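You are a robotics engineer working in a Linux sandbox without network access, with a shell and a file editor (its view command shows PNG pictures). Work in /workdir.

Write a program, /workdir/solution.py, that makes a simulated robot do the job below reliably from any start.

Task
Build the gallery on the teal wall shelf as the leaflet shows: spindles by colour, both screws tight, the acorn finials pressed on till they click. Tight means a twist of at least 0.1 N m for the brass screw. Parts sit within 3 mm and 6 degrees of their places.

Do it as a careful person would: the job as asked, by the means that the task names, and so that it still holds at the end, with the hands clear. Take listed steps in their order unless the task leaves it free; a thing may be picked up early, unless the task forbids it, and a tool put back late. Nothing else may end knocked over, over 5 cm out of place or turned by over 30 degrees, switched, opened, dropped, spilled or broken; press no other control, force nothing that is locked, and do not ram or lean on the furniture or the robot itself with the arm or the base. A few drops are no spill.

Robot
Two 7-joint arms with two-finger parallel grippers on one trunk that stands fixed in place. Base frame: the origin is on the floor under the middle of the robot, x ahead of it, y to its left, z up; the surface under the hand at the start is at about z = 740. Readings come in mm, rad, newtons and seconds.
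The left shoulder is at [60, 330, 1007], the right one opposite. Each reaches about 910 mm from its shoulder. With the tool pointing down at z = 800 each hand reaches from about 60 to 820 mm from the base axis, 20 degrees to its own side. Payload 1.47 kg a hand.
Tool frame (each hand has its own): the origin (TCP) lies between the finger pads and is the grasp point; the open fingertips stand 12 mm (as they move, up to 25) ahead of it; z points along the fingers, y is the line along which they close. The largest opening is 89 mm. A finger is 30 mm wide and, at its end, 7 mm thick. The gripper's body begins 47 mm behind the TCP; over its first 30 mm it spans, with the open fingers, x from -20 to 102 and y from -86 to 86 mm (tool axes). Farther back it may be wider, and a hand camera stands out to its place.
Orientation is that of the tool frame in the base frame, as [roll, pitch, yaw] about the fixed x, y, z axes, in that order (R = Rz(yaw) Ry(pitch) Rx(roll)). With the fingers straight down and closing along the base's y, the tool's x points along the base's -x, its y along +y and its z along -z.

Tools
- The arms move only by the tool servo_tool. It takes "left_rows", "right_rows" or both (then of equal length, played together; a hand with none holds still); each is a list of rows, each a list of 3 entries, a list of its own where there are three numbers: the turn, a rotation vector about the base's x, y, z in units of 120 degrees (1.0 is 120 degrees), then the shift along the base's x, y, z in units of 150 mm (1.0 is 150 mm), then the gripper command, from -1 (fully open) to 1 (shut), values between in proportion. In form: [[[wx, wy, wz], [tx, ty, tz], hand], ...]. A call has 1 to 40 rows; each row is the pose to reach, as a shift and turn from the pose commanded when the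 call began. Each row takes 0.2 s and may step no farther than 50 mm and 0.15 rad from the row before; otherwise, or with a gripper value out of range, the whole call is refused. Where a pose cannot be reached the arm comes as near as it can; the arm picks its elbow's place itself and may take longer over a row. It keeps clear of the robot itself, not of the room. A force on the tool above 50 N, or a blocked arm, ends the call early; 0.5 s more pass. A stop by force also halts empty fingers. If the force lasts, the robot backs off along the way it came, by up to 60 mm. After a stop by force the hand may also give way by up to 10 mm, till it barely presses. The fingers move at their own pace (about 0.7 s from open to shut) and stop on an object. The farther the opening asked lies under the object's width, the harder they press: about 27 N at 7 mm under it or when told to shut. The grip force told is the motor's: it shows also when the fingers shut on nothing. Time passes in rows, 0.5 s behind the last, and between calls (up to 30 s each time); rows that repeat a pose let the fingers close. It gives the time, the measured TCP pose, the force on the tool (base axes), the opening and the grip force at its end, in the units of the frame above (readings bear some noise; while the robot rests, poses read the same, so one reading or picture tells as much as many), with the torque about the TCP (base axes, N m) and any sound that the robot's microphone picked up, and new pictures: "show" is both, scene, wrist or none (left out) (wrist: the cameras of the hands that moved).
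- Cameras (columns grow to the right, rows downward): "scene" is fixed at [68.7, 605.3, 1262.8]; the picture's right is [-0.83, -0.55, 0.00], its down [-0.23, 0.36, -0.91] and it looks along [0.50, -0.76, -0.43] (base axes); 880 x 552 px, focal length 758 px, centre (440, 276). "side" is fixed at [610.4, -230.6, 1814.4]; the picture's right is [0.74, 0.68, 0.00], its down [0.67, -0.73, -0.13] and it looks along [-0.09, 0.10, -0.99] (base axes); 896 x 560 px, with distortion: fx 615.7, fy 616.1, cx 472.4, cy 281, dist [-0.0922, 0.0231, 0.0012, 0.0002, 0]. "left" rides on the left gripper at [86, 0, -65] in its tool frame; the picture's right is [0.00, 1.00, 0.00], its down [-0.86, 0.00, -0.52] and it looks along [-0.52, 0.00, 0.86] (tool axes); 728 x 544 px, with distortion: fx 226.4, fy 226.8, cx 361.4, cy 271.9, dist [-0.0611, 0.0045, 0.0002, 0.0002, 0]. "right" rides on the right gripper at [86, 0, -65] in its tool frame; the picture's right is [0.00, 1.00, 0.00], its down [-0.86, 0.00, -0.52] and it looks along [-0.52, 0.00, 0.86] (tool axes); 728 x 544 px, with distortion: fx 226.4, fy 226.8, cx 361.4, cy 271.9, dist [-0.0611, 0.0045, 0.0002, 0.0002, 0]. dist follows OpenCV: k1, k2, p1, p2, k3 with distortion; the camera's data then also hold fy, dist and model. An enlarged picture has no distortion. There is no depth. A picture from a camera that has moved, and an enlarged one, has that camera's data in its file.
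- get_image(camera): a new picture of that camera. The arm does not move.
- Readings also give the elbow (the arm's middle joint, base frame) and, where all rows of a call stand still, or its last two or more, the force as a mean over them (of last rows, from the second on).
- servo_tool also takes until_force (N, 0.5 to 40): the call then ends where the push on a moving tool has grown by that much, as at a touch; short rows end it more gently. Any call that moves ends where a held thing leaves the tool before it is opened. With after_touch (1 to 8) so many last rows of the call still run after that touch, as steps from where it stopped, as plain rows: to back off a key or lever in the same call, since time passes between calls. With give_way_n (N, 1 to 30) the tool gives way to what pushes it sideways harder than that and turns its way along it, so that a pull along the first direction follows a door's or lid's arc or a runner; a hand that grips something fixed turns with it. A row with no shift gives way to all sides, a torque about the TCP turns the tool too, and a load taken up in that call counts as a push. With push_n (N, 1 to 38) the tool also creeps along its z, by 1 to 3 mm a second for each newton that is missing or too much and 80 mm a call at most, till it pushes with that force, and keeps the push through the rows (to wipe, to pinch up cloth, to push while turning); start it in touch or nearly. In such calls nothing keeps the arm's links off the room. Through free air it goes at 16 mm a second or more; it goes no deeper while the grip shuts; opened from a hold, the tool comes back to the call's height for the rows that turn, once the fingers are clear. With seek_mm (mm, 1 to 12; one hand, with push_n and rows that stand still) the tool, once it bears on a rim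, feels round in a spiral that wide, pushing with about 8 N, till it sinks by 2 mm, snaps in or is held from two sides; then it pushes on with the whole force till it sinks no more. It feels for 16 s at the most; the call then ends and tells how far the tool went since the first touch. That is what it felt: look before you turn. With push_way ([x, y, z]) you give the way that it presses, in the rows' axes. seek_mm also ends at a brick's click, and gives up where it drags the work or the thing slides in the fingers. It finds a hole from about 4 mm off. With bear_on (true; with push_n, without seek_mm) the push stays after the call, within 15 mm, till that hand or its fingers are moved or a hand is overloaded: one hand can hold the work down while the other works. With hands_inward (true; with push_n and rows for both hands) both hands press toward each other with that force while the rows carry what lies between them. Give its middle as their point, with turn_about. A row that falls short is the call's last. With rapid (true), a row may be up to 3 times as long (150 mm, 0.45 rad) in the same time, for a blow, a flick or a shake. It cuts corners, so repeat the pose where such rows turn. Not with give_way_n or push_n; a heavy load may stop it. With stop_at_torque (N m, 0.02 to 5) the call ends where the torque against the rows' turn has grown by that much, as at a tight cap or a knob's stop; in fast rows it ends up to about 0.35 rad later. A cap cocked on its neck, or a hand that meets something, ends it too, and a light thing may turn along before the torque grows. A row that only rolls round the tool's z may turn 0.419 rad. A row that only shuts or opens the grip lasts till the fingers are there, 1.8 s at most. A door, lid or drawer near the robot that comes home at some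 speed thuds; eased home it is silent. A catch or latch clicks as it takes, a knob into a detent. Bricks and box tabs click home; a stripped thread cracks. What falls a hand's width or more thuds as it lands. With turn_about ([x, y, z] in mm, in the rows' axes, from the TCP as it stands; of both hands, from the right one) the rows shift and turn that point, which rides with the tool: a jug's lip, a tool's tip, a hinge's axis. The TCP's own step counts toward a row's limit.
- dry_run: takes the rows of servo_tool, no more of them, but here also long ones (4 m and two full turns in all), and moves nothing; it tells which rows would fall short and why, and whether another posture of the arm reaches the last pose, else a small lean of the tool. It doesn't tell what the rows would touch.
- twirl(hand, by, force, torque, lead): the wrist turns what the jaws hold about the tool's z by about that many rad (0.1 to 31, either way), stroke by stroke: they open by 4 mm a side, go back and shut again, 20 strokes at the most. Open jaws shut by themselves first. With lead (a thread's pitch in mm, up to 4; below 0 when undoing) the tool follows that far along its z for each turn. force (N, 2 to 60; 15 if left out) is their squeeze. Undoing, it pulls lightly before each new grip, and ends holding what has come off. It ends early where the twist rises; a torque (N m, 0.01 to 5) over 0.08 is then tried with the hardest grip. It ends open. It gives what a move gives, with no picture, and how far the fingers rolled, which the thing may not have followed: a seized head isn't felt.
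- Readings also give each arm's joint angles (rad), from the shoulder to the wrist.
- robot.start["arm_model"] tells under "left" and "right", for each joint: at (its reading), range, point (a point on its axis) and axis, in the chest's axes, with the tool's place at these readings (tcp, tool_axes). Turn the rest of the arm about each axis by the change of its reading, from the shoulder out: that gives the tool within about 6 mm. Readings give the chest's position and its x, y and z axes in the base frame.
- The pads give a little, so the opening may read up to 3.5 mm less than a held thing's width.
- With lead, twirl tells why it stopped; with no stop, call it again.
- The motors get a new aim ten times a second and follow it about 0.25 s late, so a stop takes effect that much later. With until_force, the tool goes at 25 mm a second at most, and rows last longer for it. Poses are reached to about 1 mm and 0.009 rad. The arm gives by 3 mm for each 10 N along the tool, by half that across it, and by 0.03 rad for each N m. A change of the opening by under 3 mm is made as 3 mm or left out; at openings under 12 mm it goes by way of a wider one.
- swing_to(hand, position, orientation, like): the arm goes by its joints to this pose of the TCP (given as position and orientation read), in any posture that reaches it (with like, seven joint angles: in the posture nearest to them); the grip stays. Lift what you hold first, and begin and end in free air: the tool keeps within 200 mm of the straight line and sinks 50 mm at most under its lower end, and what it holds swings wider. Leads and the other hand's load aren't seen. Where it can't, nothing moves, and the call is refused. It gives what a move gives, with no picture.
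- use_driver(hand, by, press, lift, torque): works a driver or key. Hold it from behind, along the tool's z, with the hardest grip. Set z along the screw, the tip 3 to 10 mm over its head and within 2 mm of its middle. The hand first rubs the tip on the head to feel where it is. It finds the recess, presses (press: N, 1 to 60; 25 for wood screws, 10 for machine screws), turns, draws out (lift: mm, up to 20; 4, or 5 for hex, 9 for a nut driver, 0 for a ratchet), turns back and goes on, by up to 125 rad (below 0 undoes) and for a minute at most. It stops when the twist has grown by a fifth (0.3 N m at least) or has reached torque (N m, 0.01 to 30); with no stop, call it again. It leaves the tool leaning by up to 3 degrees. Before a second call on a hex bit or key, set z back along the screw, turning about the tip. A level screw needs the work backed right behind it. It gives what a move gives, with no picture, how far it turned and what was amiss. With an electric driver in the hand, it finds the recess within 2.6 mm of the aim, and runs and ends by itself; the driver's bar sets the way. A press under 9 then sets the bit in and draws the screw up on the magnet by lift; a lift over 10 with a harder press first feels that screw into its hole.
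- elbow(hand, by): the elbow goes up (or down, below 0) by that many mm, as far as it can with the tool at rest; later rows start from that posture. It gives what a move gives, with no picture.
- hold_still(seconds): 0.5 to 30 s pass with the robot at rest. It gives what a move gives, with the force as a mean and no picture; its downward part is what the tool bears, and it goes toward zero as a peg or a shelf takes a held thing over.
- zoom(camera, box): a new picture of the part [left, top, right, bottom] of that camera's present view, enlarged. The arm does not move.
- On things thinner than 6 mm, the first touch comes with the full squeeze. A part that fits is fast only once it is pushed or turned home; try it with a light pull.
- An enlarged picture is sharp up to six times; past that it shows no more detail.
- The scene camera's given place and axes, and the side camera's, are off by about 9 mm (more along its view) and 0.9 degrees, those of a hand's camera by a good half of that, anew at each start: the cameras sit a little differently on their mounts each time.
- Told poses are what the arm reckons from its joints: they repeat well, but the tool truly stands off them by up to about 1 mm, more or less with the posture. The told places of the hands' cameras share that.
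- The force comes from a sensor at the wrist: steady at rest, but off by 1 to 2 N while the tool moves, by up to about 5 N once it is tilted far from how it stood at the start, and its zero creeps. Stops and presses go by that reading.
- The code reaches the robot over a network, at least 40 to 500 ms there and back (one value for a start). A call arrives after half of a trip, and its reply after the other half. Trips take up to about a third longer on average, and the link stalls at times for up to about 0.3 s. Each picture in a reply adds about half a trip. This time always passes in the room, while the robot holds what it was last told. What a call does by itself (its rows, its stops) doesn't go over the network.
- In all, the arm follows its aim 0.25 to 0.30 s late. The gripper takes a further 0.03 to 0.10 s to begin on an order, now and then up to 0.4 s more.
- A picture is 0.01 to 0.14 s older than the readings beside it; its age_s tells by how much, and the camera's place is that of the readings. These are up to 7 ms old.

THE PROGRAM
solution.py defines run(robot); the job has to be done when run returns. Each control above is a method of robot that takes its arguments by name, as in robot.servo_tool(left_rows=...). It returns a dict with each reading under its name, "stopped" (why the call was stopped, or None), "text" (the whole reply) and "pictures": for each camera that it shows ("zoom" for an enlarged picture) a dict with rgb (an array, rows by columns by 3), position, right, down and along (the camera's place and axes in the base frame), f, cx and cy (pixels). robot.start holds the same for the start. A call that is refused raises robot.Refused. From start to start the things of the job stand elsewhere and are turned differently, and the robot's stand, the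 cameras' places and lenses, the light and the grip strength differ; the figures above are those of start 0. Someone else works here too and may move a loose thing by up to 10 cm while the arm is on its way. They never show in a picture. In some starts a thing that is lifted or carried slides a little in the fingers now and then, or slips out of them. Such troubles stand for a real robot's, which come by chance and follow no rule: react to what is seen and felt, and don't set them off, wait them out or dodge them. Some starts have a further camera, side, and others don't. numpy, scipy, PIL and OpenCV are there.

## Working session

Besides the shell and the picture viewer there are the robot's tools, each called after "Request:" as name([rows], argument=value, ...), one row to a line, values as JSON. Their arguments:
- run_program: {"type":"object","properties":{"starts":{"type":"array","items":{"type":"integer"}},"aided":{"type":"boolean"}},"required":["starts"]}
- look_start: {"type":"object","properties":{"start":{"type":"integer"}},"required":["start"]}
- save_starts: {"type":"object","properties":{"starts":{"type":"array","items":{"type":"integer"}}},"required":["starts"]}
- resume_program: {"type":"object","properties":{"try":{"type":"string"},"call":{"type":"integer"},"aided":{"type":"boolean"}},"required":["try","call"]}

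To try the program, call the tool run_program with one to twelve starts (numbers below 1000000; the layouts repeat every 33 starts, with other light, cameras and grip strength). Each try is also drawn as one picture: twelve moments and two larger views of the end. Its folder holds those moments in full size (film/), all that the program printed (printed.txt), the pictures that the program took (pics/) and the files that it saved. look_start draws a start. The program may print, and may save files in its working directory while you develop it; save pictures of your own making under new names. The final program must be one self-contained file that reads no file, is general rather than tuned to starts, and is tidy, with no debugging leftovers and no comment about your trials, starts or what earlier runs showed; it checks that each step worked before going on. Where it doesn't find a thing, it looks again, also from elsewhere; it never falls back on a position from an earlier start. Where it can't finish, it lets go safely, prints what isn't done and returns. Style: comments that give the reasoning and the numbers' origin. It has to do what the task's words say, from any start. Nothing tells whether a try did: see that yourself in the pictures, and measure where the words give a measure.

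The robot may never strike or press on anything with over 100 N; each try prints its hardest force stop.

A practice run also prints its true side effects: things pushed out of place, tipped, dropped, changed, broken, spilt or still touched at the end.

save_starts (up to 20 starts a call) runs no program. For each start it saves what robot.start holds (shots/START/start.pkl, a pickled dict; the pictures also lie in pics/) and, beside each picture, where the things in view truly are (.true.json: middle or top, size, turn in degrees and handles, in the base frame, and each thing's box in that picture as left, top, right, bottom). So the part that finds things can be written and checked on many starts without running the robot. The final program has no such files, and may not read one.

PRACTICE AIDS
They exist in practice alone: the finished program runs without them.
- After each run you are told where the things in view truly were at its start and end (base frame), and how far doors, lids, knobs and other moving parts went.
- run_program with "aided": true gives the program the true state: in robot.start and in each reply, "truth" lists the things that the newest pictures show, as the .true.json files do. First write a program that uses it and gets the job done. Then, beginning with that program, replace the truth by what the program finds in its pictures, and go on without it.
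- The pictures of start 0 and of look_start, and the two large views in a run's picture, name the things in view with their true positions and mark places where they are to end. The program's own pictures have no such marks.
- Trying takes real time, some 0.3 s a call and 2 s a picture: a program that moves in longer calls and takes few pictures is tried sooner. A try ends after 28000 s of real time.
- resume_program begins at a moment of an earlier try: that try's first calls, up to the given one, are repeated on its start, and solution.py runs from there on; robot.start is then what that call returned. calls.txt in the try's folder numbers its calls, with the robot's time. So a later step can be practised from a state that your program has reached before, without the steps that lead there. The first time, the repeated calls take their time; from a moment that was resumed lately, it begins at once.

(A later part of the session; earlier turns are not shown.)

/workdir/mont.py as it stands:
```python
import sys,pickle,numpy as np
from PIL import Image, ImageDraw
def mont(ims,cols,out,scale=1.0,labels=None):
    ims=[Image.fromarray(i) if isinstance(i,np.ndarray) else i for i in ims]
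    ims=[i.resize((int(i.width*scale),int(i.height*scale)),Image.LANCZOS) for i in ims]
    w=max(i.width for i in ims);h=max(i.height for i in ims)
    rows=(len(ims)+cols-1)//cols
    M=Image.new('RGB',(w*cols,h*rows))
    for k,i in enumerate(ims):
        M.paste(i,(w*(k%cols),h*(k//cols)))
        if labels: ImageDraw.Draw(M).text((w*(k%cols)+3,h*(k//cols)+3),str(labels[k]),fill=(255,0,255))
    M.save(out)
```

```bash
cd /workdir; cat src/i_screws.py src/j_run.py
```

```text
# ---------------------------------------------------------------------------------------------
# The screws: run down by the fingers, tightened with the screwdriver
# ---------------------------------------------------------------------------------------------
# On the 11 mm head the fingers slip at 0.1 to 0.13 N m, too near the twist asked for. The driver
# cannot be gripped from behind as it lies, nor reached so over the far screws. It is held across
# its handle instead and swung like a spanner, for the last part of a turn.

HEAD = SCREW_LENGTH - SHANK
DRIVER_TWIST = 0.15  # N m; the 0.1 that is asked for, and 0.05 for the noise of two readings
HOVER = 40.0  # with the driver's tip this far over a head, the camera sees the two apart
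BLADES = 12 * DEG  # the driver rests on one of its handle's flats, with the blades at this angle to the vertical
PLAY = 3 * DEG  # from being in line with the slots, the blades turn this far before they bear


def over_screw(arm, head):
    """The fingers pointing down at the head, tilted only as far as reach demands, the last joint mid-range."""
    for tilt in np.arange(0, 8.1, 0.5) * DEG:
        axes = tool_axes(azimuth(head - arm.shoulder), tilt)
        q, _ = arm.posture(frame(axes, head - (finger_tip(19) + 8) * axes[:, 2]))
        if q is not None and q[3] > STRETCHED + 0.15:
            q = np.r_[q[:6], 0]
            return arm.forward(q)[0] @ frame(origin=8 * UP), q
    raise Trouble("a screw is out of reach")


def run_down(bench, seats, _):
    """Twirls a screw down with the fingertips until they slip on its head."""
    seat = seats[0]
    arm, solids = bench.arm_for(seat.rim), bench.world.solids()
    pose, q = over_screw(arm, seat.rim)
    arm.set_grip(23)
    arm.go_over(shifted(pose, 20 * UP), q, solids, insist=True)
    # The head has to be on the tool's axis, and the pads begin 1.3 mm above the fingertips, which must
    # therefore skim the rail. A picture gives the one, a touch the other.
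    view = arm.look_at(seat.rim, 35)
    pose = shifted(pose, bench.measure_seat(view, Seat(FINIALS, frame(origin=seat.rim), HEAD))[:3, 3] - seat.rim)
    arm.move(shifted(pose, 5 * UP))
    if not arm.line(shifted(pose, -5 * UP), 2, until_force=2.5) or arm.pose[2, 3] > pose[2, 3] + 3:
        raise Trouble("the fingertips did not find the rail")
    log('touch', arm.pose[:3, 3] - pose[:3, 3], yt(pose))
    pose[2, 3] = arm.pose[2, 3]

    def roll(to, start_height, end_height):
        angles = np.linspace(azimuth((inverse(pose) @ arm.aimed)[:, 0]), to, 14)
        heights = np.linspace(start_height, end_height, 14)
        arm.servo([shifted(pose @ frame(rz(angle)), height * UP) for angle, height in zip(angles, heights)])

    # Six turns of the 1 mm thread take ten strokes of 4 rad, in each of which the head sinks by 0.64 mm.
    # Two more allow for slip; on the seated head the fingers only slide round.
    for _ in range(12):
        roll(-2.0, 0.9, 0.9)
        arm.set_grip(0)
        if abs(arm.opening - HOLDS[SCREW][0].width) < 2:
            roll(2.0, 0.9, 0.3)
        arm.set_grip(23)
        log('stroke', yaws_of(arm, seat))
    arm.rise(25)
    down = Seat(SCREWS, shifted(seat.pose, (seat.entry - SHANK) * UP), SHANK)
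    down.thing = seat.thing
    found = bench.look_into(down, arm)
    if found is None:
        bench.vacate(seat, None)
    if not down.has(found):
        raise Trouble("a screw does not run down")
    seat.pose, seat.entry, seat.thing.pose = down.pose, down.entry, down.pose


def look_past_driver(errand, radius):
    """Two pictures of the driver's tip and of the thing under it, which lies first to one side and then to the other."""
    arm, start, views = errand.arm, errand.arm.aimed, []
    for aside, back in ((1, 0), (-1, 8)):
        arm.move(shifted(start, aside * (radius + 10) * start[:3, 1] - back * unit(start[:3, 2] * (1, 1, 0))))
        views.append(arm.look_at(apply(arm.pose @ errand.held, -10 * UP), 40))
    return views


def measure_driver(views, held):
    """The driver's pose in the tool frame. It pivots between the pads, so its tip is looked for.

    The camera sees the shank nearly end on. Its edges are those that stay while the ground behind changes.
    """
    grip, eye = apply(held, np.mean(HOLDS[DRIVER][0].zone) * UP), apply(inverse(views[0].tool), views[0].eye)
    shifts = np.stack(np.meshgrid(np.arange(-14, 14.1, 0.25), np.arange(-4, 4.1, 0.25)), -1).reshape(-1, 1, 2)
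    tips = held[:3, 3] + shifts @ np.array([np.cross(EY, held[:3, 2]), EY])
    axes = unit(grip - tips)
    across = unit(np.cross(axes, tips - eye))

    def along(low, high):
        return tips + np.linspace(low, high, 14)[:, None] * axes

    def edge(points, way):
        a, b = (np.array([sample(view.lab, view.project(apply(view.tool, points + side * way))) for view in views])
                for side in (0.55, -0.55))
        return np.minimum(np.linalg.norm(a - b, axis=-1).min(0) / 12, 1).mean(1)

    def flanks(shank):
        return (edge(shank + 2.9 * across, across) + edge(shank - 2.9 * across, across)) / 2

    # The blade that points at the camera stands out from the middle of the end; the two at the sides mark the tip.
    end = edge(tips + np.array([-2.4, -2, -1.6, -1.2, 1.2, 1.6, 2, 2.4])[:, None] * across, np.cross(across, axes))
    # The handle's collar ends more sharply than the tip does, but nothing else is so red.
    band = np.hstack([along(-40, 22) + side * across for side in (-2.5, 2.5)])
    red = np.min([sample(view.tone, view.project(apply(view.tool, band)))[..., 0] for view in views], 0).max(1) > 0.5
    scores = flanks(along(4, 35)) - flanks(along(-25, -5)) + end - red - np.abs(shifts[:, 0]) @ (0.015, 0.07)
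    tip = tips[scores.argmax(), 0]
    log('driver', '%.2f %.2f' % (scores.max(), scores[np.linalg.norm(tips[:, 0] - tip, axis=1) > 2.5].max()), tip, shifts[scores.argmax(), 0])
    return frame(turn(np.cross(held[:3, 2], unit(grip - tip))) @ held[:3, :3], tip)


def find_cross(views, seat, others):
    """The middle of the top of a screw's head, and the azimuth of its cross."""
    guesses = [shifted(seat.pose, way) for way in np.vstack([np.zeros(3), circle(1.5, 6), circle(3, 10), circle(4.5, 14)])]
    poses = [fit(SCREW, guess, views, (1, 1, 0.1, 0.005, 0.005, 0.01), 1.2, others=others, pivot=seat.rim) for guess in guesses]
    share, pose = max(((agreement(SCREW, pose, views, others, 0.17)[0], pose) for pose in poses), key=lambda f: f[0])
    log('head', share, pose[:3, 3] - seat.pose[:3, 3])
    if share < 0.6:
        raise Trouble("a screw's head is not down on the rail")
    top = apply(pose, SCREW_LENGTH * UP)
    # The four slots notch the head's flat top out to a radius of 3.5 mm.
    slots, face = (np.mean([sample(view.lab, view.project(top + circle(r, 96))[None])[0] for r in radii for view in views], 0)
                   for radii in ((3.1, 3.35), (4.0, 4.2)))
    return top, np.angle(np.linalg.norm(slots - face, axis=1) @ np.exp(8j * np.pi * np.arange(96) / 96)) / 4


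def plan_swing(arm, held, top, flanks, solids):
    """The easiest swing that takes the blades through one of the azimuths `flanks`.

    Gives the driver's azimuth at its start, its size, and the arm's posture to start from.
    """
    best = np.inf, None
    for (before, beyond, price), flank in itertools.product(((18, 22, 0), (12, 18, 1), (8, 14, 2.5), (25, 12, 3)), flanks):
        start, size = flank + before * DEG, (before + beyond) * DEG
        poses = [frame(rz(angle), top) @ inverse(held) for angle in np.linspace(start, start - size, 5)]
        postures, tried = arm.postures(poses[0]), []
        costs = price + arm.strain(postures) + 0.1 * np.linalg.norm(postures - arm.joints, axis=1)
        for cost, q in sorted(zip(costs, postures), key=lambda option: option[0]):
            if cost < best[0] and all(np.abs(q - other).max() > 0.3 for other in tried):
                tried.append(q)
                path = [q]
                for a, b in zip(poses, poses[1:]):
                    path.append(None if path[-1] is None else arm.follow(a, b, path[-1]))
                if all(q is not None and q[3] > STRETCHED + 0.2 and arm.link_room(q, solids) > 0 for q in path):
                    cost += np.ptp(arm.strain(path)) + 0.5 * np.linalg.norm(np.diff(path, axis=0), axis=1).sum()
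                    best = min(best, (cost, (start, size, q)), key=lambda option: option[0])
    if best[1] is None:
        raise Trouble("the arm has no room to swing the screwdriver")
    log('swing', '%.1f %.0f %.0f' % (best[0], best[1][0] / DEG, best[1][1] / DEG), best[1][2])
    return best[1]


def tighten(bench, errand, seat):
    """Turns a finger-tight screw on with the driver, which the errand's hand holds, until it feels the twist."""
    arm, solids = errand.arm, bench.world.solids()
    rail = next(thing for thing in bench.world.things if thing.kind is RAILS)

    def with_tip_at(point, angle):
        return frame(rz(angle), point) @ inverse(errand.held)

    def look_from_start(top, flanks):
        angle, size, q = plan_swing(arm, errand.held, top, flanks, solids)
        arm.go_over(with_tip_at(top + HOVER * UP, angle), q, solids, insist=True)
        views = look_past_driver(errand, 5)
        errand.held = measure_driver(views, errand.held)
        top, cross = find_cross(views, seat, rail.solids)
        log('CROSS', cross / DEG, yaws_of(arm, seat))
        return angle, size, top, cross

    def swing(by, **options):
        """Swings about the tip and gives the twist at rest; in motion the reading is up to 0.1 N m off."""
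        start, count = arm.aimed, int(abs(by) / 0.05) + 1
        tip = (start @ errand.held)[:3, 3]
        arm.servo([turned(start, by * share * UP, tip) for share in np.arange(1, count + 1) / count], **options)
        log('swung', arm.reply['stopped'], (arm.pose @ errand.held)[:3, 3] - top)
        arm.call("hold_still", seconds=1.5)
        log('twist', arm.value('ft_torque'), arm.value('wrist_force'))
        return arm.value("ft_torque")[2]

    def draw_out(unloaded):
        """Lifts the tip out of the recess. If it sticks, the gallery comes along and adds 2 N; then it is rocked."""
        start = arm.pose
        tip = (start @ errand.held)[:3, 3]
        for rock in np.array([0, 4, 8, 12]) * DEG:
            arm.servo([turned(shifted(start, 0.5 * i * UP), rock * np.sin(i * np.pi / 3) * UP, tip) for i in range(13)])
            arm.call("hold_still", seconds=1)
            log('drawn out', arm.value("wrist_force")[2] - unloaded)
            if arm.value("wrist_force")[2] > unloaded - 1.3:
                break
            arm.line(start, 2, until_force=6)
        arm.rise(HOVER - 9)

    _, _, top, cross = look_from_start(seat.rim + HEAD * UP, np.arange(12) * 30 * DEG)
    for blades in BLADES + np.array([0, 0, 30, -30, 15, -15, 45]) * DEG:  # the handle may have rolled to another flat
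        angle, size, top, cross = look_from_start(top, cross - blades - PLAY + np.arange(4) * np.pi / 2)
        arm.move(with_tip_at(top + HOVER / 2 * UP, angle), 10)
        arm.move(with_tip_at(top + 4 * UP, angle), 6)
        unloaded = arm.value("wrist_force")[2]
        arm.line(with_tip_at(top - 12 * UP, angle), 2, until_force=4)
        log('tip at', (arm.pose @ errand.held)[:3, 3] - top)
        arm.line(shifted(arm.aimed, -4 * UP))  # the arm's give makes this 6 N, which keeps the tip in the recess
        # A tip that still bore on the slots would lift the gallery, whose posts stand loose in the shelf.
        # Five degrees back it is free in its play, which also gives the sensor's zero.
        twist = swing(-size, stop_at_torque=0.5) - swing(5 * DEG)
        draw_out(unloaded)
        log('TWIST', twist, yaws_of(arm, seat))
        if twist > DRIVER_TWIST:
            seat.fast = True
            return
    raise Trouble("the screwdriver does not get a screw tight")


# ---------------------------------------------------------------------------------------------
# The job
# ---------------------------------------------------------------------------------------------

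PATIENCE = 10  # rounds without progress before a chore is given up


def fetch(bench, seats, setbacks):
    """Brings one part to one of these seats."""
    try:
        with bench.holding(seats, setbacks) as errand:
            bench.insert(errand)
    except NoGrip:
        standing = [thing for thing in bench.world.loose(seats[0].kind) if thing.kind is FERRULES and abs(thing.pose[2, 2]) > 0.95]
        if not standing:
            raise
        tow(bench, standing[len(setbacks) % len(standing)], seats, setbacks)


def tow(bench, ferrule, seats, setbacks):
    """Slides a ferrule out from behind the backboard, with the screwdriver's tip in its bore."""
    slide, solids = plan_tow(bench.arms, ferrule, seats, bench.world), bench.world.solids(ferrule)
    hook = Seat(DRIVERS, frame(origin=ferrule.middle - 3 * UP), FERRULE_HEIGHT / 2 + 3, 80)  # over the backboard
    log('TOW', ferrule.middle, slide)
    with bench.holding([hook], setbacks) as errand:
        arm = errand.arm
        arm.go_over(shifted(tool_for(hook.pose, DRIVER, errand.held, errand.place), hook.hover), errand.q_place, solids)
        views = look_past_driver(errand, 11)
        errand.held = measure_driver(views, errand.held)
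        guesses = [(0, shifted(ferrule.pose, way)) for way in (0 * UP, *circle(4, 6))]
        share, pose = max((best_fit(FERRULE, guesses, view, (2, 2, 0.2, 0.005, 0.005, 0.01), solids, tolerance=0.45, reach=2.5)
                           for view in views), key=lambda option: option[0])
        log('ferrule', share, pose[:3, 3] - ferrule.pose[:3, 3])
        if share < 0.6:
            raise Trouble("the ferrule is not under the screwdriver")
        goal = tool_for(shifted(hook.pose, pose[:3, 3] - ferrule.pose[:3, 3]), DRIVER, errand.held, arm.aimed)
        arm.move(shifted(goal, hook.hover))
        arm.move(shifted(goal, (hook.entry + 3) * UP), 6)
        if feel_in(arm, shifted(goal, 3 * UP), 2.5, range(0, 60, 12)) > SEATED:
            raise Trouble("the screwdriver's tip does not go into the ferrule")
        start = arm.pose
        arm.line(shifted(start, slide), 6, until_force=6)
        ferrule.pose = shifted(pose, (arm.pose[:3, 3] - start[:3, 3]) * (1, 1, 0))
        log('towed', arm.pose[:3, 3] - start[:3, 3], arm.reply['stopped'])
        arm.rise(15, 3)
    bench.look_about(ferrule.middle, 200)


def review(bench, seats, _):
    """Looks along the spindles once more before the rail shuts them in."""
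    arm = bench.face(seats[len(seats) // 2])
    for seat in seats:
        bench.confirm(seat, arm)
        seat.checked = True


def use_driver(bench, seats, setbacks):
    with bench.holding([Seat(DRIVERS, frame(origin=seats[0].rim + UP), HEAD, HOVER - HEAD)], setbacks) as errand:
        for seat in seats:
            tighten(bench, errand, seat)
    bench.inspect(errand)


def return_driver(bench, seats, setbacks):
    """Takes the screwdriver up only to put it back, after it has slipped out or rolled away."""
    with bench.holding(seats, setbacks) as errand:
        pass
    bench.inspect(errand)


def press_home(bench, seats, _):
    """Presses on the tip of a finial that slid in the fingers before it clicked."""
    seat, solids = seats[0], bench.world.solids()
    tip = apply(seat.pose, FINIAL.high * UP)
    arm = bench.arm_for(tip)
    pose, q = over_screw(arm, tip)
    arm.set_grip(35)
    arm.go_over(shifted(pose, 20 * UP), q, solids)
    seen = bench.measure_seat(arm.look_at(seat.rim, 45), seat, seat.thing.solids.grown(0.5))
    pose, clicks = shifted(pose, seen[:3, 3] - seat.pose[:3, 3]), arm.clicks
    arm.set_grip(0)
    arm.move(shifted(pose, 10 * UP))
    if arm.line(shifted(pose, -3 * UP), 2, until_force=4):
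        arm.press(FINIAL_PRESS + 4)
    log('pressed', arm.pose[:3, 3] - pose[:3, 3], arm.value('wrist_force'), arm.reply.get('heard'))
    seat.fast = arm.clicks > clicks
    arm.rise(20)
    arm.set_grip(35)
    if not seat.fast:
        bench.confirm(seat, arm)
        raise Trouble("a finial does not click")


def chores(bench):
    """What is still to do, in its order: the words for it, the function that does it, and the seats concerned."""
    if not bench.steps:
        return [("find the shelf and the parts", lambda bench, _, setbacks: bench.get_ready(setbacks), [None])]
    posts, ferrules, spindles, rail, screws, finials = bench.steps
    home, drivers = bench.homes.get(DRIVERS), bench.world.loose(DRIVERS)
    astray = home is not None and all(furthest_move(DRIVER, home, driver.pose) > 35 for driver in drivers)

    def empty(seats):
        return [seat for seat in seats if seat.thing is None]

    return [chore for chore in (
        ("put in the posts", fetch, empty(posts)),
        ("put in the ferrules", fetch, empty(ferrules)),
        ("put in the spindles", fetch, empty(spindles)),
        ("check the spindles", review, [seat for seat in spindles if not seat.checked]),
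        ("put on the rail", fetch, empty(rail)),
        ("put in the screws", fetch, empty(screws)),
        ("run the screws down", run_down, [seat for seat in screws if seat.entry != SHANK]),
        ("tighten the screws with the screwdriver", use_driver, [seat for seat in screws if not seat.fast]),
        ("put the screwdriver back", return_driver, [Seat(DRIVERS, home)] if astray else []),
        ("put on the finials", fetch, empty(finials)),
        ("press the finials till they click", press_home, [seat for seat in finials if not seat.fast])) if chore[2]]


def build(bench):
    """Does the first open chore over and over. A setback can reopen an earlier one, which then comes first."""
    setbacks, rounds, least, given_up = [], 0, None, []
    while to_do := [chore for chore in chores(bench) if chore[1] not in given_up]:
        left = bool(not bench.steps), sum(len(seats) for _, _, seats in to_do)
        if least is None or left < least:
            setbacks, rounds, least = [], 0, left
        for arm in bench.arms:
            arm.snags, arm.tried = (arm.snags + arm.tried if setbacks else []), []
        _, do, seats = to_do[0]
        if rounds == PATIENCE:
            if do not in (use_driver, return_driver):  # finger-tight is about the twist asked for
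                return
            given_up, least = given_up + [do], None
            continue
        rounds += 1
        checkpoint(bench)
        try:
            if bench.shelf_in_doubt:
                bench.shelf_in_doubt = False
                bench.follow_shelf()
            do(bench, seats, setbacks)
        except (Trouble, ValueError) as trouble:  # a fit to a picture that shows nothing can fail by its numbers
            log('TROUBLE', trouble, last_error(trouble))
            print(f"Setback: {trouble}")
            setbacks.append(bench.focus)
            for arm in bench.arms:
                arm.aim = arm.told_pose


def run(robot):
    bench = Bench(robot)
    try:
        build(bench)
    finally:
        checkpoint(bench)
        for arm in bench.arms:
            with contextlib.suppress(Trouble):
                arm.park(bench.world.solids() if bench.steps else unknown_ground())
        left = [words for words, _, _ in chores(bench)]
        print("Not done: " + "; ".join(left) + "." if left else "The gallery is built.")
```

```bash
cd /workdir; cat src/g_plan.py; grep -n "beyond_board\|def " src/f_world.py
```

```text
# ---------------------------------------------------------------------------------------------
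# Choosing hand and grip
# ---------------------------------------------------------------------------------------------

class Hold:
    """A grip across a part's axis: `width` lies between the pads along the stretch `zone` of that axis.

    `faces` lists in degrees the turns about the axis that give the same grip; a turned part has any.
    `leans` lists the angles between the fingers and the axis, if only some will do, and `depth` says
    how far within the pads' edges the axis has to get; twice that is as good as can be.
    """

    def __init__(self, width, zone, faces=None, price=0.0, leans=None, depth=2.5):
        self.width, self.zone, self.price, self.only_leans, self.depth = width, zone, price, leans, depth
        self.faces = None if faces is None else np.array(faces) * DEG

    def leans(self, pose):
        """The leans that are worth trying on a part at this pose; one of them has the fingers straight down."""
        plumb = round(angle_between(pose[:3, 2], UP) / DEG)
        return np.unique(self.only_leans or (-30, -15, 0, 15, 30, 45, 60, 68, 75, 90, 105, plumb)) * DEG

    def bases(self, shape, pose):
        """The frames from which `grips` count, one for each way round that the part can be taken."""
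        level = np.arctan2(pose[2, 1], pose[2, 0] + 1e-3)
        step = 15 if abs(pose[2, 2]) > 0.9 else 3.75 if shape is DRIVER else 7.5  # when it lies, only a few are of use
        spins = level + np.arange(0, 360, step) * DEG if self.faces is None else self.faces
        return [pose @ frame(rz(spin)) for spin in spins]

    def squared(self, shape, held):
        """The part's pose in the tool frame once the pads have centred it and laid it flat against them."""
        centre = apply(held, np.mean(self.zone) * UP)
        across = unit(held[1, :3] * (1, 1, 0)) if self.faces is None else np.round(held[1, :3])
        across = held[:3, :3] @ across
        held = turned(held, unit(np.cross(across, EY)) * angle_between(across, EY), centre)
        return shifted(held, -centre[1] * EY)

    @functools.lru_cache(None)
    def grips(self, lean):
        """The costs and tool poses of the grips with the fingers at this lean to the axis, cheapest first."""
        axes, tip = tool_axes(0, lean), finger_tip(self.width)
        across, along = (v.ravel() for v in np.meshgrid(np.arange(-18, 18.1, 1.5), np.arange(-8, 24.1, 0.75)))
        poses = np.tile(frame(axes), (len(across), 1, 1))
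        poses[:, :3, 3] = np.mean(self.zone) * UP - np.stack([across, 0 * across, tip - along], 1) @ axes.T
        x, _, z = ((np.linspace(*self.zone, 12)[:, None] * UP - poses[:, None, :3, 3]) @ axes).T
        depth = np.minimum(FINGER_HALF_WIDTH - np.abs(x), np.minimum(tip - z, z - tip + PAD_LENGTH))
        # The part should lie well inside the pads, but not so deep that the hand is in its way.
        shallow = 1 - np.clip(depth / (2 * self.depth), 0, 1).mean(0)
        costs = self.price + 3 * shallow + 0.015 * np.abs(across) + 0.01 * np.abs(along - 14)
        firm = np.flatnonzero(((depth > 2).mean(0) > 0.1) & (depth.max(0) > self.depth))
        firm = firm[costs[firm].argsort()]
        return costs[firm], poses[firm]


class EndHold(Hold):
    """A grip on both ends of a lying part, for where a wall leaves no room at its side."""

    def bases(self, shape, pose):
        yaws = azimuth(pose[:3, 2]) + np.array([0.5, -0.5]) * np.pi
        return [frame(rz(yaw), apply(pose, shape.middle)) for yaw in yaws if abs(pose[2, 2]) < 0.2]

    def squared(self, shape, held):
        return shifted(held, -apply(held, shape.middle)[1] * EY)


# The first hold of each part is the one in which it is built in; the others only serve to move it.
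HOLDS = {
    POST: [Hold(22, (58, 85), faces=(0, 90, 180, 270)), Hold(22, (20, 80), faces=(0, 90, 180, 270))],
    FERRULE: [Hold(22, (0, FERRULE_HEIGHT)), EndHold(FERRULE_HEIGHT, (-4, 8), price=2)],
    SPINDLE: [Hold(18, (44, 52))],
    RAIL: [Hold(24, (0, RAIL_HEIGHT), faces=(90, 270), leans=(30, 38))],  # only so does the camera see an end
    SCREW: [Hold(10.8, (SHANK, 26)), EndHold(SCREW_LENGTH, (0, 1.5), price=2)],
    FINIAL: [Hold(21.2, (0, 8.7)), EndHold(29, (-3, 0), price=1)],
    DRIVER: [Hold(33, (145, 165), leans=(68, 75), depth=4.5)]}  # the palm must not hide its tip
# The tilts in degrees at which each can be put down. A ferrule let go at under 57 tips onto its face.
LAID_DOWN = {POST: [90], FERRULE: [0, 35, 90], SPINDLE: [90], RAIL: [0], SCREW: [83], FINIAL: [0, 95], DRIVER: []}
SLACK = 4.0  # a side, when the fingers let go


class Seat:
    """A part's place. `entry` is how far over its end position its foot meets the rim; a bare spot has none."""

    def __init__(self, kind, pose, entry=0.0, gap=16.0):
        self.kind, self.pose, self.entry = kind, pose, entry
        self.hover = (entry + gap) * UP  # from where the camera sees foot and rim apart
        # The screw heads and spindle tops that finials and rail go over are narrower than the grip.
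        self.floor = apply(pose, kind.shape.points)[:, 2].min() + entry * (kind not in (FINIALS, RAILS))
        self.thing = None
        self.fast = False  # whether its screw is tight or its finial has clicked
        self.checked = False  # whether its part was still seen in place once its neighbours were in

    @property
    def rim(self):
        return self.pose[:3, 3] + self.entry * UP

    def has(self, pose):
        """Whether a part at this pose is in place. The task allows 3 mm and 6 degrees; one that is
        too high by nearly that much is caught on the rim."""
        if pose is None:
            return False
        shift = apply(pose, self.kind.shape.middle) - apply(self.pose, self.kind.shape.middle)
        return shift[2] < 1.8 and np.linalg.norm(shift) < 3 and angle_between(pose[:3, 2], UP) < 5 * DEG


class Errand:
    """One part's way: the hand, the tool's poses and postures at both ends, and the opening to come with."""

    def __init__(self, arm, thing, hold, cost, pick, place):
        self.arm, self.thing, self.hold, self.cost = arm, thing, hold, cost
        self.pick, self.q_pick, self.opening = pick
        self.seat, self.place, self.q_place = place
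        self.held = None  # the part's pose in the tool frame, while the hand has it
        self.measured = False  # whether that has been seen, and not just reckoned


def widened(solids, margin):
    """Grown sideways only, since the fingers have to come close to what a thing rests on."""
    level = np.sqrt(1 - np.minimum(solids.poses[:, 2, :3] ** 2, 1))
    return Solids(solids.poses, solids.halves + margin * level, solids.drums)


def ways_to_hold(arm, hold, shape, poses, lean, skew, near=None):
    """The bases of the part at these poses that the arm reaches, each with its cost and its pose's index."""
    found = []
    for index, pose in enumerate(poses):
        for base in hold.bases(shape, pose):
            tool = base @ hold.grips(lean)[1][0]
            # The fingers must close nearly level and not point up, and the camera must not be slung under them.
            if abs(tool[2, 1]) < skew and tool[2, 2] < 0.3 and tool[2, 0] > -0.72:
                tilt = np.arctan2(tool[2, 0], -tool[2, 2])
                cost = arm.posture(tool, near, pull=0.06)[1] + max(0.5 * tilt, -1.2 * tilt) + 4 * abs(tool[2, 1])
                cost += 1.5 * sum(np.linalg.norm(snag[:3, 3] - tool[:3, 3]) < 50
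                                  and np.linalg.norm(turn_between(snag, tool)) < 20 * DEG for snag in arm.snags)
                found.append((cost, base, index))
    return sorted((way for way in found if way[0] < np.inf), key=lambda way: way[0])


def clearing(top, pose, opening):
    """How far the hand has to rise from this pose to have its fingertips well over that height."""
    return top + 15 - fingertip_height(pose, opening)


def reachable(arm, pose, lift, solids):
    """A posture for the pose from which the hand can also go straight up, by that lift or more; else None."""
    (q, _), high = arm.posture(pose), shifted(pose, max(lift + 8, 60) * UP)
    if q is not None and arm.link_room(q, solids) > 0 and len(arm.postures(high)):
        return None if arm.follow(pose, high, q) is None else q
    return None


def first_clear(poses, opening, solids):
    """The index of the first pose at which the hand has room, or None."""
    points, gaps = hand_points(opening)
    solids, left = solids.near(apply(poses[0], (20, 0, -90)), 220), np.arange(len(poses))
    while len(left):
        room = solids.distance(apply(poses[left[0]], points)) - gaps
        worst = room.argmin()
        if room[worst] > 0.8:
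            return left[0]
        # The same point of the hand rules out most of the other poses at little cost.
        left = left[solids.distance(poses[left, :3, :3] @ points[worst] + poses[left, :3, 3]) - gaps[worst] > 0.81]
    return None


def hidden_share(arm, tool, points, solids):
    """How many of the points the solids or the palm hide from the camera while the hand is at this pose."""
    hidden = (solids + PALM.grown(4).moved(tool)).hide(points[solids.distance(points) > 0], arm.eye_pose(tool)[:3, 3])
    return hidden.sum() / max(len(hidden), 1)


def best_pick(arm, thing, width, costs, grips, ways, solids):
    """The cheapest grip that has room: its cost, the grip, and the tool's pose, posture and opening."""
    best = np.inf, None, None
    for crowding, gap, margin in ((0, 6, 5), (0.7, 4, 2.5), (2, 2.5, 1), (5, 1.7, -0.3)):
        around = widened(solids, margin) + thing.solids
        for base_cost, base, _ in ways:
            within = base_cost + crowding + costs < best[0]
            i = first_clear(base @ grips[within], width + 2 * gap, around) if within.any() else None
            if i is None:
                continue
            pose = base @ grips[i]
            q = reachable(arm, pose, clearing(thing.top, pose, width + 2 * gap), solids)
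            if q is not None:
                cost = base_cost + crowding + costs[i] + 2 * hidden_share(arm, shifted(pose, 25 * UP), thing.core, solids)
                best = min(best, (cost, grips[i], (pose, q, width + 2 * gap)), key=lambda option: option[0])
    return best


def best_place(arm, seats, width, grip, ways, solids):
    """The cheapest way to bring that grip to one of the seats: its cost, and the seat, pose and posture."""
    best = np.inf, None
    for crowding, margin in ((0, 5), (0.7, 2)):
        around = widened(solids, margin)
        for base_cost, base, index in ways:
            seat, pose = seats[index], base @ grip
            if base_cost + crowding < best[0] and hand_room(pose, width + 2 * SLACK, around) > 0.8:
                shape = seat.kind.shape
                q = reachable(arm, pose, clearing(apply(seat.pose, shape.points)[:, 2].max(), pose, width), solids)
                tool, part = shifted(pose, seat.hover), shifted(seat.pose, seat.hover)
                rim = seat.rim + UP + np.vstack([circle(4, 12), circle(11, 12)])
                blind = hidden_share(arm, tool, rim, solids + shape.solids.moved(part)) * (shape is not RAIL)
                cost = base_cost + crowding + 3 * hidden_share(arm, tool, apply(part, shape.core), solids) + 8 * blind ** 3
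                if q is not None and cost < best[0]:
                    best = cost, (seat, pose, q)
    return best


def plan_errand(arms, thing, holds, seats, solids):
    """The cheapest way to take the thing to one of the seats in one grip, or None."""
    shape, options, best = thing.shape, [], None
    poses = [thing.pose] + [thing.pose @ frame(ry(np.pi), FERRULE_HEIGHT * UP)] * (shape is FERRULE)  # either end up
    for arm, hold, lean in [(arm, hold, lean) for arm in arms for hold in holds for lean in hold.leans(thing.pose)]:
        picks = ways_to_hold(arm, hold, shape, poses, lean, 0.4 if shape is DRIVER else 0.3, arm.joints)
        places = ways_to_hold(arm, hold, shape, [seat.pose for seat in seats], lean, 0.1) if picks else []
        if places:
            costs, grips = hold.grips(lean)
            _, base, index = places[0]
            high = fingertip_height(base @ grips, hold.width) > seats[index].floor + 1.3
            if high.any():
                options.append((picks[0][0] + costs[high][0] + places[0][0], arm, hold, costs[high], grips[high], picks, places))
    for least, arm, hold, costs, grips, picks, places in sorted(options, key=lambda option: option[0]):
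        if best is not None and least > best.cost:
            break
        pick_cost, grip, pick = best_pick(arm, thing, hold.width, costs, grips, picks, solids)
        if pick is not None:
            place_cost, place = best_place(arm, seats, hold.width, grip, places, solids)
            if place is not None and (best is None or pick_cost + place_cost < best.cost):
                best = Errand(arm, thing, hold, pick_cost + place_cost, pick, place)
    return best


def spare_seats(world, thing):
    """Poses on a free spot of the board, near the robot, where the thing can be put down and taken anew."""
    grid = np.stack(np.meshgrid(np.arange(-125, 126, 25), np.arange(-350, 351, 25), [BOARD_THICKNESS]), -1)
    spots = apply(world.board, grid.reshape(-1, 3))
    solids = world.solids(thing)
    room = solids.distances(spots + 8 * UP)[solids.poses[:, 2, 3] > world.board_top].min(0) - thing.shape.radius
    spot = spots[(np.linalg.norm(spots[:, :2] - (480, 0), axis=1) / 100 + np.maximum(50 - room, 0) / 8).argmin()]
    return [[Seat(thing.kind, thing.kind.resting(tilt * DEG, yaw, spot))
             for yaw in (np.arange(12) * 30 * DEG if tilt > 0 or thing.shape is RAIL else [0])]
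            for tilt in LAID_DOWN[thing.shape]]


def plan(takers, thing, seats, world, arms):
    """An errand for one of the takers: to a seat or, if no good grip serves at both ends, to a spare spot."""
    solids, holds = world.solids(thing), HOLDS[thing.shape]
    direct = plan_errand(takers, thing, holds[:1], seats, solids)
    if direct is not None and (direct.cost < 6.5 or thing.set_aside):
        return direct
    found = [direct]
    for spots in spare_seats(world, thing):
        while errand := plan_errand(takers, thing, holds, spots, solids):
            rest = errand.seat.pose
            errand.cost += 2.5 + 4 * (thing.shape is FERRULE) * (1 - rest[2, 2])  # on its side it may roll
            found.append(errand)
            if thing.shape is FERRULE and rest[2, 2] > 0.5:
                rest = thing.kind.resting(0, 0, np.r_[rest[:2, 3], world.board_top])
            if not seats or plan_errand(arms, Thing(thing.kind, rest), holds[:1], seats, solids):
                break
            errand.cost += 5  # from there it would have to be set aside once more
            spots.remove(errand.seat)
    return min(filter(None, found), key=lambda errand: errand.cost, default=None)


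def plan_tow(arms, ferrule, seats, world):
    """The shortest straight slide that brings a standing ferrule to where a hand can take it."""
    solids, on_board = world.solids(ferrule), ferrule.middle[2] > world.board_top + FERRULE_HEIGHT / 4
    for length, way in itertools.product(range(40, 221, 20), circle(1, 36)):
        swept = ferrule.middle + np.arange(10, length + 1, 5)[:, None, None] * way + circle(11, 12)
        stays_level = not on_board or world.beyond_board(ferrule.middle + length * way) < -8
        if stays_level and solids.distance(swept.reshape(-1, 3)).min() > 2:
            short_of_it = Thing(FERRULES, shifted(ferrule.pose, (length - 15) * way))
            if plan_errand(arms, short_of_it, HOLDS[FERRULE][:1], seats, solids):
                return length * way
    raise Trouble("a ferrule stands where no hand gets at it")


def leaflet_steps(shelf):
    """The seats in the leaflet's order; within one step the order is free."""
    row, ends = PITCH * np.arange(-2, 3), (-POST_Y, POST_Y)
    post_top = POST_LENGTH - TENON
    rail_top = post_top + RAIL_HEIGHT

    def seats(kinds, ys, z, entry):
        return [Seat(kind, shelf @ frame(origin=(0, y, z)), entry) for kind, y in zip(itertools.cycle(kinds), ys)]

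    return [seats([POSTS], ends, -TENON, TENON),
            seats([FERRULES], row, -RECESS, RECESS),
            seats([BLUE, ORANGE, YELLOW, ORANGE], row, FERRULE_HEIGHT - RECESS - SPINDLE_PIN, SPINDLE_PIN),
            seats([RAILS], [0], post_top, 7),
            seats([SCREWS], ends, post_top - THREAD_START, RAIL_HEIGHT + THREAD_START),
            seats([FINIALS], ends, rail_top, SCREW_LENGTH - SHANK)]
13:    def __init__(self, name, shape, colour, count, rests):
17:    def resting(self, tilt, yaw, place):
46:def look_alikes(colours):
53:    def __init__(self, kind, pose, askew=False):
61:    def sure(self):
66:    def middle(self):
70:    def core(self):
74:    def top(self):
78:    def solids(self):
85:    def __init__(self, shelf):
91:    def fixed(self):
95:    def solids(self, *without):
98:    def loose(self, kind):
101:    def beyond_board(self, point):
105:    def floors(self, kind, tilt, point):
107:        beyond, slack = self.beyond_board(point), 0.7 * kind.shape.radius
122:    def can_rest(self, thing):
129:            return self.beyond_board(thing.middle) < 4
135:    def spread(thing):
140:    def find_board(self, views):
150:    def judge(self, thing, views, reach=2.5):
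163:    def colour_fit(kind, pose, views, others):
181:    def seeds(self, view, kind):
189:    def identify(self, view, pixel, kinds):
210:    def find_small(self, views):
232:    def lacks(self, kind):
235:    def second_look(self, thing, close_up, kinds):
244:    def has_room_for(self, thing):
247:    def find_long(self, kind, views, centre, radius):
269:    def in_sight(self, thing, view):
274:    def observe(self, view, enlarge, effort):
279:        def settle(thing, kinds):
```

```bash
cd /workdir; sed -n 1,150p src/f_world.py; cat build.py; cat dev/hooks.py
```

```text
# ---------------------------------------------------------------------------------------------
# What is where
# ---------------------------------------------------------------------------------------------

class Kind:
    """A sort of thing: its shape, its colour, how many there are, and how it can rest.

    `rests` gives in degrees each tilt, and the turn about the vertical after which it looks the same again.
    """

    def __init__(self, name, shape, colour, count, rests):
        self.name, self.shape, self.colour, self.count = name, shape, colour, count
        self.rests = [(tilt * DEG, period * DEG) for tilt, period in rests.items()]

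    def resting(self, tilt, yaw, place):
        """The pose with the thing's middle over the place and its lowest point at the place's height."""
        pose = frame(rz(yaw) @ ry(tilt))
        middle, lowest = apply(pose, self.shape.middle), apply(pose, self.shape.points)[:, 2].min()
        return shifted(pose, place - np.r_[middle[:2], lowest])


# Colours are log tones after the white balance, as a middle and a spread, read off the parts under
# many lights. The ferrule also rests aslant on the board's edge.
CREAM = (0.02, -0.11, 0.4), (0.08, 0.13, 0.27)
WHITE = (-0.02, 0.04, 0.4), (0.1, 0.15, 0.2)
BRASS = (0.31, -1.12, 0), (0.17, 0.5, 9), (0.03, -0.3, 0.4), (0.15, 0.3, 0.15)
FERRULES = Kind("ferrule", FERRULE, WHITE, 5, {0: 1, 90: 180, 37: 360})
POSTS = Kind("post", POST, CREAM, 2, {0: 90, 90: 360})
FINIALS = Kind("finial", FINIAL, CREAM, 2, {0: 1, 95: 360, 68: 360, 122: 360})
SCREWS = Kind("screw", SCREW, BRASS, 2, {0: 1, 83: 360, 60: 360, 106: 360})
BLUE = Kind("blue spindle", SPINDLE, ((-0.12, 0.32, 0), (0.17, 0.19, 9)), 2, {0: 1, 90: 360})
ORANGE = Kind("orange spindle", SPINDLE, ((0.52, -0.35, 0), (0.16, 0.15, 9)), 2, {0: 1, 90: 360})
YELLOW = Kind("yellow spindle", SPINDLE, ((0.2, -0.92, 0), (0.13, 0.4, 9)), 1, {0: 1, 90: 360})
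SMALL_KINDS = (POSTS, BLUE, ORANGE, YELLOW, FERRULES, FINIALS, SCREWS)
RAILS = Kind("rail", RAIL, ((0.28, -0.4, 0), (0.09, 0.14, 9)), 1, {0: 180})
DRIVERS = Kind("screwdriver", DRIVER, None, 1, {86: 360})
LEAFLETS = Kind("leaflet", LEAFLET, None, 1, {30: 360})
LONG_KINDS = (RAILS, DRIVERS, LEAFLETS)
LIKELY = 1.0  # a merit; a part well seen rates 3 to 7
TABLE_LEDGE = 30.0  # the table's front edge is this far from the board's
NUDGE = 120.0  # someone else may move a thing by 100 mm


def look_alikes(colours):
    """The small kinds that may show one of these colours; the light can make cream and white alike."""
    colours = colours | ({CREAM, WHITE} if colours & {CREAM, WHITE} else set())
    return [kind for kind in SMALL_KINDS if kind.colour in colours]


class Thing:
    def __init__(self, kind, pose, askew=False):
        self.kind, self.shape, self.pose = kind, kind.shape, pose
        self.askew = askew  # whether it is caught on the rim of a seat, and so may stand at any tilt
        self.share = self.length = self.merit = 0.0  # how much of how long an outline the pictures bear out
        self.seat = None  # where it has been built in
        self.set_aside = False  # whether it has been put down on a spare spot

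    @property
    def sure(self):
        """Chance likenesses in wood, shadow and other things bear out up to 0.85 of an outline."""
        return self.share > 0.88 and self.merit > 2 * LIKELY

    @property
    def middle(self):
        return apply(self.pose, self.shape.middle)

    @property
    def core(self):
        return apply(self.pose, self.shape.core)

    @property
    def top(self):
        return apply(self.pose, self.shape.points)[:, 2].max()

    @property
    def solids(self):
        return self.shape.solids.moved(self.pose)


class World:
    """The table, the board, the shelf and the things about them, as far as the pictures have shown them."""

    def __init__(self, shelf):
        self.shelf, self.board, self.things = shelf, None, []
        self.board_top = shelf[2, 3] - SHELF_HEIGHT
        self.table = self.board_top - BOARD_THICKNESS

    @property
    def fixed(self):
        table = box((250, 1500), (-1500, 1500), (self.table - 200, self.table))
        return table + BOARD.solids.moved(self.board) + SHELF.solids.moved(self.shelf)

    def solids(self, *without):
        return sum((thing.solids for thing in self.things if thing not in without), self.fixed)

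    def loose(self, kind):
        return [thing for thing in self.things if thing.kind is kind and thing.seat is None]

    def beyond_board(self, point):
        """How far outside the board's edge the point lies; below 0 over the board."""
        return float((np.abs(apply(inverse(self.board), point)[:2]) - BOARD.high[:2]).max())

    def floors(self, kind, tilt, point):
        """The heights on which a thing with its middle about there could rest at that tilt."""
        beyond, slack = self.beyond_board(point), 0.7 * kind.shape.radius
        if apply(inverse(self.board), point)[0] < BOARD.low[0] - TABLE_LEDGE - slack:
            return []
        if abs(np.sin(2 * tilt)) > 0.4:  # aslant: leaning on the board's edge, its lower end on the table
            return [self.table] if -slack < beyond < 2 * slack else []
        if tilt == 0 and kind.shape is SPINDLE:  # it hangs in its rack by the collar
            return [self.board_top + 1.2] * (beyond < 0)
        floors = [self.table] * (beyond > -slack) + [self.board_top] * (beyond < slack)
        if tilt > 0 or kind.shape in (FERRULE, FINIAL):  # the others stand only in the holes of blocks and shelf
            fixed = self.fixed
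            over = (np.abs(fixed.local(point[None])[:, 0, :2]) < fixed.halves[:, :2]).all(1)
            tops = (fixed.poses[:, 2, 3] + fixed.halves[:, 2])[over]
            floors += [top for top in tops if self.board_top + 5 < top < self.board_top + 30]
        return floors

    def can_rest(self, thing):
        """Whether the pose is a possible one: not inside the board or a block, nor hanging in the air."""
        points = apply(thing.pose, thing.shape.points)
        in_hole = thing.pose[2, 2] > 0.99 and thing.shape in (POST, SPINDLE, SCREW)
        if not in_hole and (self.fixed.distance(thing.core) < -1.5).mean() > 0.15:
            return False
        if points[:, 2].min() > self.table + 5:
            return self.beyond_board(thing.middle) < 4
        gap = BOARD.solids.moved(self.board).distance(points).min()
        aslant = abs(thing.pose[2, 2] * np.linalg.norm(thing.pose[2, :2])) > 0.2
        return -3.5 < gap < (3.5 if aslant else np.inf)

    @staticmethod
    def spread(thing):
        """How far a first guess at a resting thing may be off: little in height and tilt, unless it leans."""
        aslant = abs(thing.pose[2, 2] * np.linalg.norm(thing.pose[2, :2])) > 0.2 and thing.kind is not LEAFLETS
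        return (4, 4, 0.6, 0.1, 0.1, 0.3) if aslant or thing.askew else (4, 4, 0.15, 0.005, 0.005, 0.3)

    def find_board(self, views):
        centre = shifted(self.shelf, -SHELF_HEIGHT * UP)
        guesses = [centre @ frame(rz(yaw), (0, 0, -BOARD_THICKNESS)) for yaw in np.arange(-10, 10.1, 0.5) * DEG]
        _, pose = Plan(views, centre[:3, 3], 560, 3).search(BOARD, guesses, 100, pieces=200)[0]
        for reach in (5, 2):
            pose = fit(BOARD, pose, views, (5, 5, 0.01, 1e-4, 1e-4, 0.02), reach)
        if agreement(BOARD, pose, views, tolerance=0.9)[0] < 0.4:
            raise Trouble("the board was not seen")
        self.board = pose

    def judge(self, thing, views, reach=2.5):
import sys,glob,re
src=''.join(open(f).read() for f in sorted(glob.glob('/workdir/src/*.py')))
open('/workdir/lib.py','w').write(src+"\ndef log(*a): pass\ndef checkpoint(*a): pass\ndef log_thing(t,length,colour): t.debug=t.share,length,colour\n")
if '--final' in sys.argv: src=re.sub(r'(?m)^ *(log|log_thing|checkpoint)\(.*\n','',src)
else:
    for f in sys.argv[1:]: src+='\n\n'+open(f).read()
compile(src,'solution.py','exec')
open('/workdir/solution.py','w').write(src)
import pickle as _pk, time as _time
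_LOG=open('log.txt','w',buffering=1);_N=[0];_CALLS=[0];_ROBOT=[None];_T=[0.];_TRUTH=[None]
np.set_printoptions(precision=2,suppress=True,linewidth=200)
def log(*a): print(f'[{_CALLS[0]:3d} {_T[0]:6.1f}]',*a,file=_LOG)
_vi=View.__init__
def _view_init(self,picture,arm):
    _vi(self,picture,arm);self.n=_N[0];_N[0]+=1
    pic={k:v for k,v in picture.items() if k!='rgb'}
    _pk.dump(dict(jpg=cv2.imencode('.webp',picture['rgb'],[cv2.IMWRITE_WEBP_QUALITY,101])[1],pic=pic,name=arm.name,tool=arm.told_pose,opening=arm.opening,correction=arm.mount.correction,offset=arm.mount.offset,gains=arm.mount.gains,camera=arm.camera,truth=arm.reading.get('truth'),call=_CALLS[0]),open(f'v{self.n:03d}.pkl','wb'))
    log('view',self.n,arm.name,'f',round(self.f))
View.__init__=_view_init
_call=Arm.call
def _logged_call(self,control,**a):
    _CALLS[0]+=1;c0=_time.process_time()
    try: r=_call(self,control,**a)
    except Trouble as e:
        _CALLS[0]-=isinstance(e,Refusal);log('  REFUSED',control,e);raise
    _T[0]=self.reading['t'];_TRUTH[0]=r.get('truth',_TRUTH[0])
    if control not in('zoom','hold_still'):
        R=self.told_pose
        rows=a.get(self.name+'_rows')
        extra=[l for l in r['text'].split('\n') if not l.startswith(('t:','left_','right_','chest','left joints','right joints','stopped'))]
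        if len(extra)>4: extra=extra[-4:]
        log('  ',self.name[0],control,len(rows) if rows else '',{k:v for k,v in a.items() if k not in('hand','position','orientation','like','left_rows','right_rows')} or '','p',self.pose[:3,3].round(1),'yaw %.0f tilt %.0f'%(azimuth(np.cross(R[:3,1],-UP))/DEG,np.arctan2(R[2,0],-R[2,2])/DEG),'w',self.opening,self.value('grasp_force'),'F',self.value('wrist_force'),'T',self.value('ft_torque'),'q',self.joints,(r['stopped'] or '')[:90],extra or '')
    return r
Arm.call=_logged_call
def yt(p): return 'yaw %.0f tilt %.0f'%(azimuth(np.cross(p[:3,1],-UP))/DEG,np.arctan2(p[2,0],-p[2,2])/DEG)
def checkpoint(job):
    if not job.steps: return
    w=job.world;seats=[s for st in job.steps for s in st]
    d=dict(shelf=w.shelf,board=w.board,things=[(t.kind.name,t.pose,t.merit,t.set_aside,seats.index(t.seat) if t.seat else None) for t in w.things],
      arms=[(a.mount.correction,a.mount.offset,a.mount.gains,a.aim,a.grip,a.lens,a.camera,a.shoulder) for a in job.arms],calls=_CALLS[0],n=_N[0],extra=[(s.fast,s.pose,s.entry,s.checked) for s in seats],home=job.homes.get(DRIVERS))
    _pk.dump(d,open(f'cp{_CALLS[0]:04d}.pkl','wb'));log('CHECKPOINT',_CALLS[0],sum(s.thing is not None for s in seats),'cpu %.0f'%_time.process_time())
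def restore(robot,f):
    d=_pk.load(open(f,'rb'));job=Bench.__new__(Bench);job.arms=[];job.focus=d['shelf'][:3,3];job.shelf_in_doubt=False;job.homes={} if d.get('home') is None else {DRIVERS:d['home']}
    for name,v in zip(('left','right'),d['arms']):
        a=Arm.__new__(Arm);a.robot,a.name,a.side=robot,name,1 if name=='left' else -1
        a.mount=Mount(v[2]);a.mount.correction,a.mount.offset=v[:2];a.aim,a.grip,a.lens,a.camera,a.shoulder=v[3:];a.load=np.zeros((0,3));a.reading={};a.clicks=0;a.tried,a.snags=[],[];job.arms.append(a)
    job.left,job.right=job.arms;job.world=w=World(d['shelf']);w.board=d['board'];job.steps=leaflet_steps(w.shelf);seats=[s for st in job.steps for s in st]
    K={k.name:k for k in SMALL_KINDS+LONG_KINDS}
    for n,p,m,sa,si in d['things']:
        t=Thing(K[n],p);t.merit,t.set_aside=m,sa;w.things.append(t)
        if si is not None: t.seat=seats[si];t.seat.thing=t
    for s,x in zip(seats,d['extra']):
        if len(x)==4: s.fast,s.pose,s.entry,s.checked=x
        else:
            rim=s.rim[2];s.fast,s.pose=x
            if s.kind is SCREWS and s.pose[2,3]<rim-SHANK+.5: s.entry=SHANK
        if s.thing: s.thing.pose=s.pose
    _CALLS[0]=d['calls'];_N[0]=d['n']
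    for a in job.arms: a.call('hold_still',seconds=0.5)
    return job
def last_error(e):
    import traceback
    return traceback.format_exc() if not isinstance(e,Trouble) else ''
def log_thing(t,length,colour): t.debug=t.share,length,colour

def yaws_of(arm,seat):
    if _TRUTH[0] is None: return ''
    arm.look_at(seat.rim,20)
    return [(t['name'][:2],int(t['centre'][2]),int(t['yaw'])) for t in _TRUTH[0] if ('screw' in t['name'] or 'post' in t['name']) and abs(t['centre'][1]-seat.rim[1])<20 and abs(t['centre'][0]-seat.rim[0])<20]
def experiment(bench,errand,goal,seen): return goal,seen
```

```bash
cd /workdir/dev; cat t_hole.py; echo ------; cat t_hole2.py; echo -----; cat cpw.py; cat ed.py
```

```text
from cpw import *
from ld import load
import re,glob,sys
for f in sorted(glob.glob('../runs/026_*/log.txt')):
    run=f.split('/')[2];cp=None;kind=None;L=open(f).read().split('\n');res=[]
    for i,l in enumerate(L):
        m=re.search(r'CHECKPOINT (\d+)',l)
        if m: cp=int(m.group(1))
        m=re.search(r'inspect (\w+)',l)
        if m: kind=m.group(1)
        m=re.search(r'\] view (\d+)',l)
        if m and kind=='screw' and 'held' in L[i+1] and any('] seat' in x for x in L[i+2:i+4]) and not any('INSERTED' in x for x in L[i+1:i+4]):
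            w,arms,steps=bench_at(run,cp);v=load(run,int(m.group(1)))
            seat=min(steps[4],key=lambda s:np.linalg.norm(s.rim-v.tool[:3,3]))
            b=Bench.__new__(Bench);b.world=w;b.shelf_in_doubt=False
            hid=SCREW.solids.grown(0.5).moved(shifted(seat.pose,seat.hover))
            seen=b.measure_seat(v,seat,hid);err=seen@inverse(seat.pose)
            rail=next(t for t in w.things if t.kind is RAILS)
            p=fit(RAIL,err@rail.pose,[v],(1.5,1.5,0.3,0.002,0.002,0.004),1.5,others=hid,pivot=apply(err,seat.rim))
            d=apply(p@inverse(rail.pose),seat.rim)-apply(err,seat.rim)
            pk=next((x for x in L[i:i+12] if 'peck' in x),'')
            res.append('%s (%.1f %.1f %.1f)%s'%(l[1:5].strip(']'),*d,'X' if pk and float(pk.split('[')[2].split(']')[0].split()[2])>2 else ''))
    print(run[4:],' '.join(res))
------
from cpw import *
from ld import load,draw
from mont import mont
import re,glob,sys
ims=[];lab=[]
for run,cp,call in (('026_start34',616,636),('026_start34',616,655),('026_start34',None,590),('026_start41',None,555),('026_start43',None,500),('026_start51',None,479)):
    txt=open(f'../runs/{run}/log.txt').read()
    cp=max(int(c) for c in re.findall(r'CHECKPOINT (\d+)',txt) if int(c)<call)
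    n=int(re.search(r'\[ *%s +[0-9.]+\] view (\d+)'%call,txt).group(1))
    w,arms,steps=bench_at(run,cp);v=load(run,n)
    seat=min(steps[4],key=lambda s:np.linalg.norm(s.rim-v.tool[:3,3]))
    b=Bench.__new__(Bench);b.world=w;b.shelf_in_doubt=False
    hid=SCREW.solids.grown(0.5).moved(shifted(seat.pose,seat.hover))
    seen=b.measure_seat(v,seat,hid);err=seen@inverse(seat.pose)
    rail=next(t for t in w.things if t.kind is RAILS)
    p=fit(RAIL,err@rail.pose,[v],(1.5,1.5,0.3,0.002,0.002,0.004),1.5,others=hid,pivot=apply(err,seat.rim))
    im=draw(v,[(RAIL,err@rail.pose,(255,0,0)),(RAIL,p,(0,255,0))])
    c=v.project(apply(err,seat.rim)).astype(int)
    ims.append(cv2.resize(im[max(c[1]-110,0):c[1]+90,c[0]-100:c[0]+100],None,fx=2,fy=2));lab.append(f'{run[-2:]} {call}')
mont(ims,3,'/workdir/pics/m.png',1,lab)
-----
from mkworld import *
import __main__
def bench_at(run,call):
    d=pickle.load(open(f'/workdir/runs/{run}/cp{call:04d}.pkl','rb'));i=int(run.split('start')[1])
    import os
    arms=arms_of(i if os.path.exists(f'/workdir/shots/{i}') else 0)
    for a,v in zip(arms,d['arms']):
        a.mount=Mount(v[2]);a.mount.correction,a.mount.offset=v[:2];a.aim,a.grip,a.lens,a.camera,a.shoulder=v[3:]
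    w=World(d['shelf']);w.board=d['board'];steps=leaflet_steps(w.shelf);seats=[s for st in steps for s in st]
    for n,p,m,sa,si in d['things']:
        t=Thing(KINDS[n],p);t.merit,t.set_aside=m,sa;w.things.append(t)
        if si is not None: t.seat=seats[si];t.seat.thing=t
    for s,x in zip(seats,d['extra']): s.fast,s.pose,s.entry,s.checked=x
    return w,arms,steps
import re
def sub(f,a,b,n=1):
    f='/workdir/'+f;s=open(f).read();assert s.count(a)>=1,(f,a);assert n!=1 or s.count(a)==1,(f,a,s.count(a));open(f,'w').write(s.replace(a,b))
def between(f,a,b,new):
    f='/workdir/'+f;s=open(f).read();i=s.index(a);j=len(s) if b is None else s.index(b,i);open(f,'w').write(s[:i]+new+s[j:])
```

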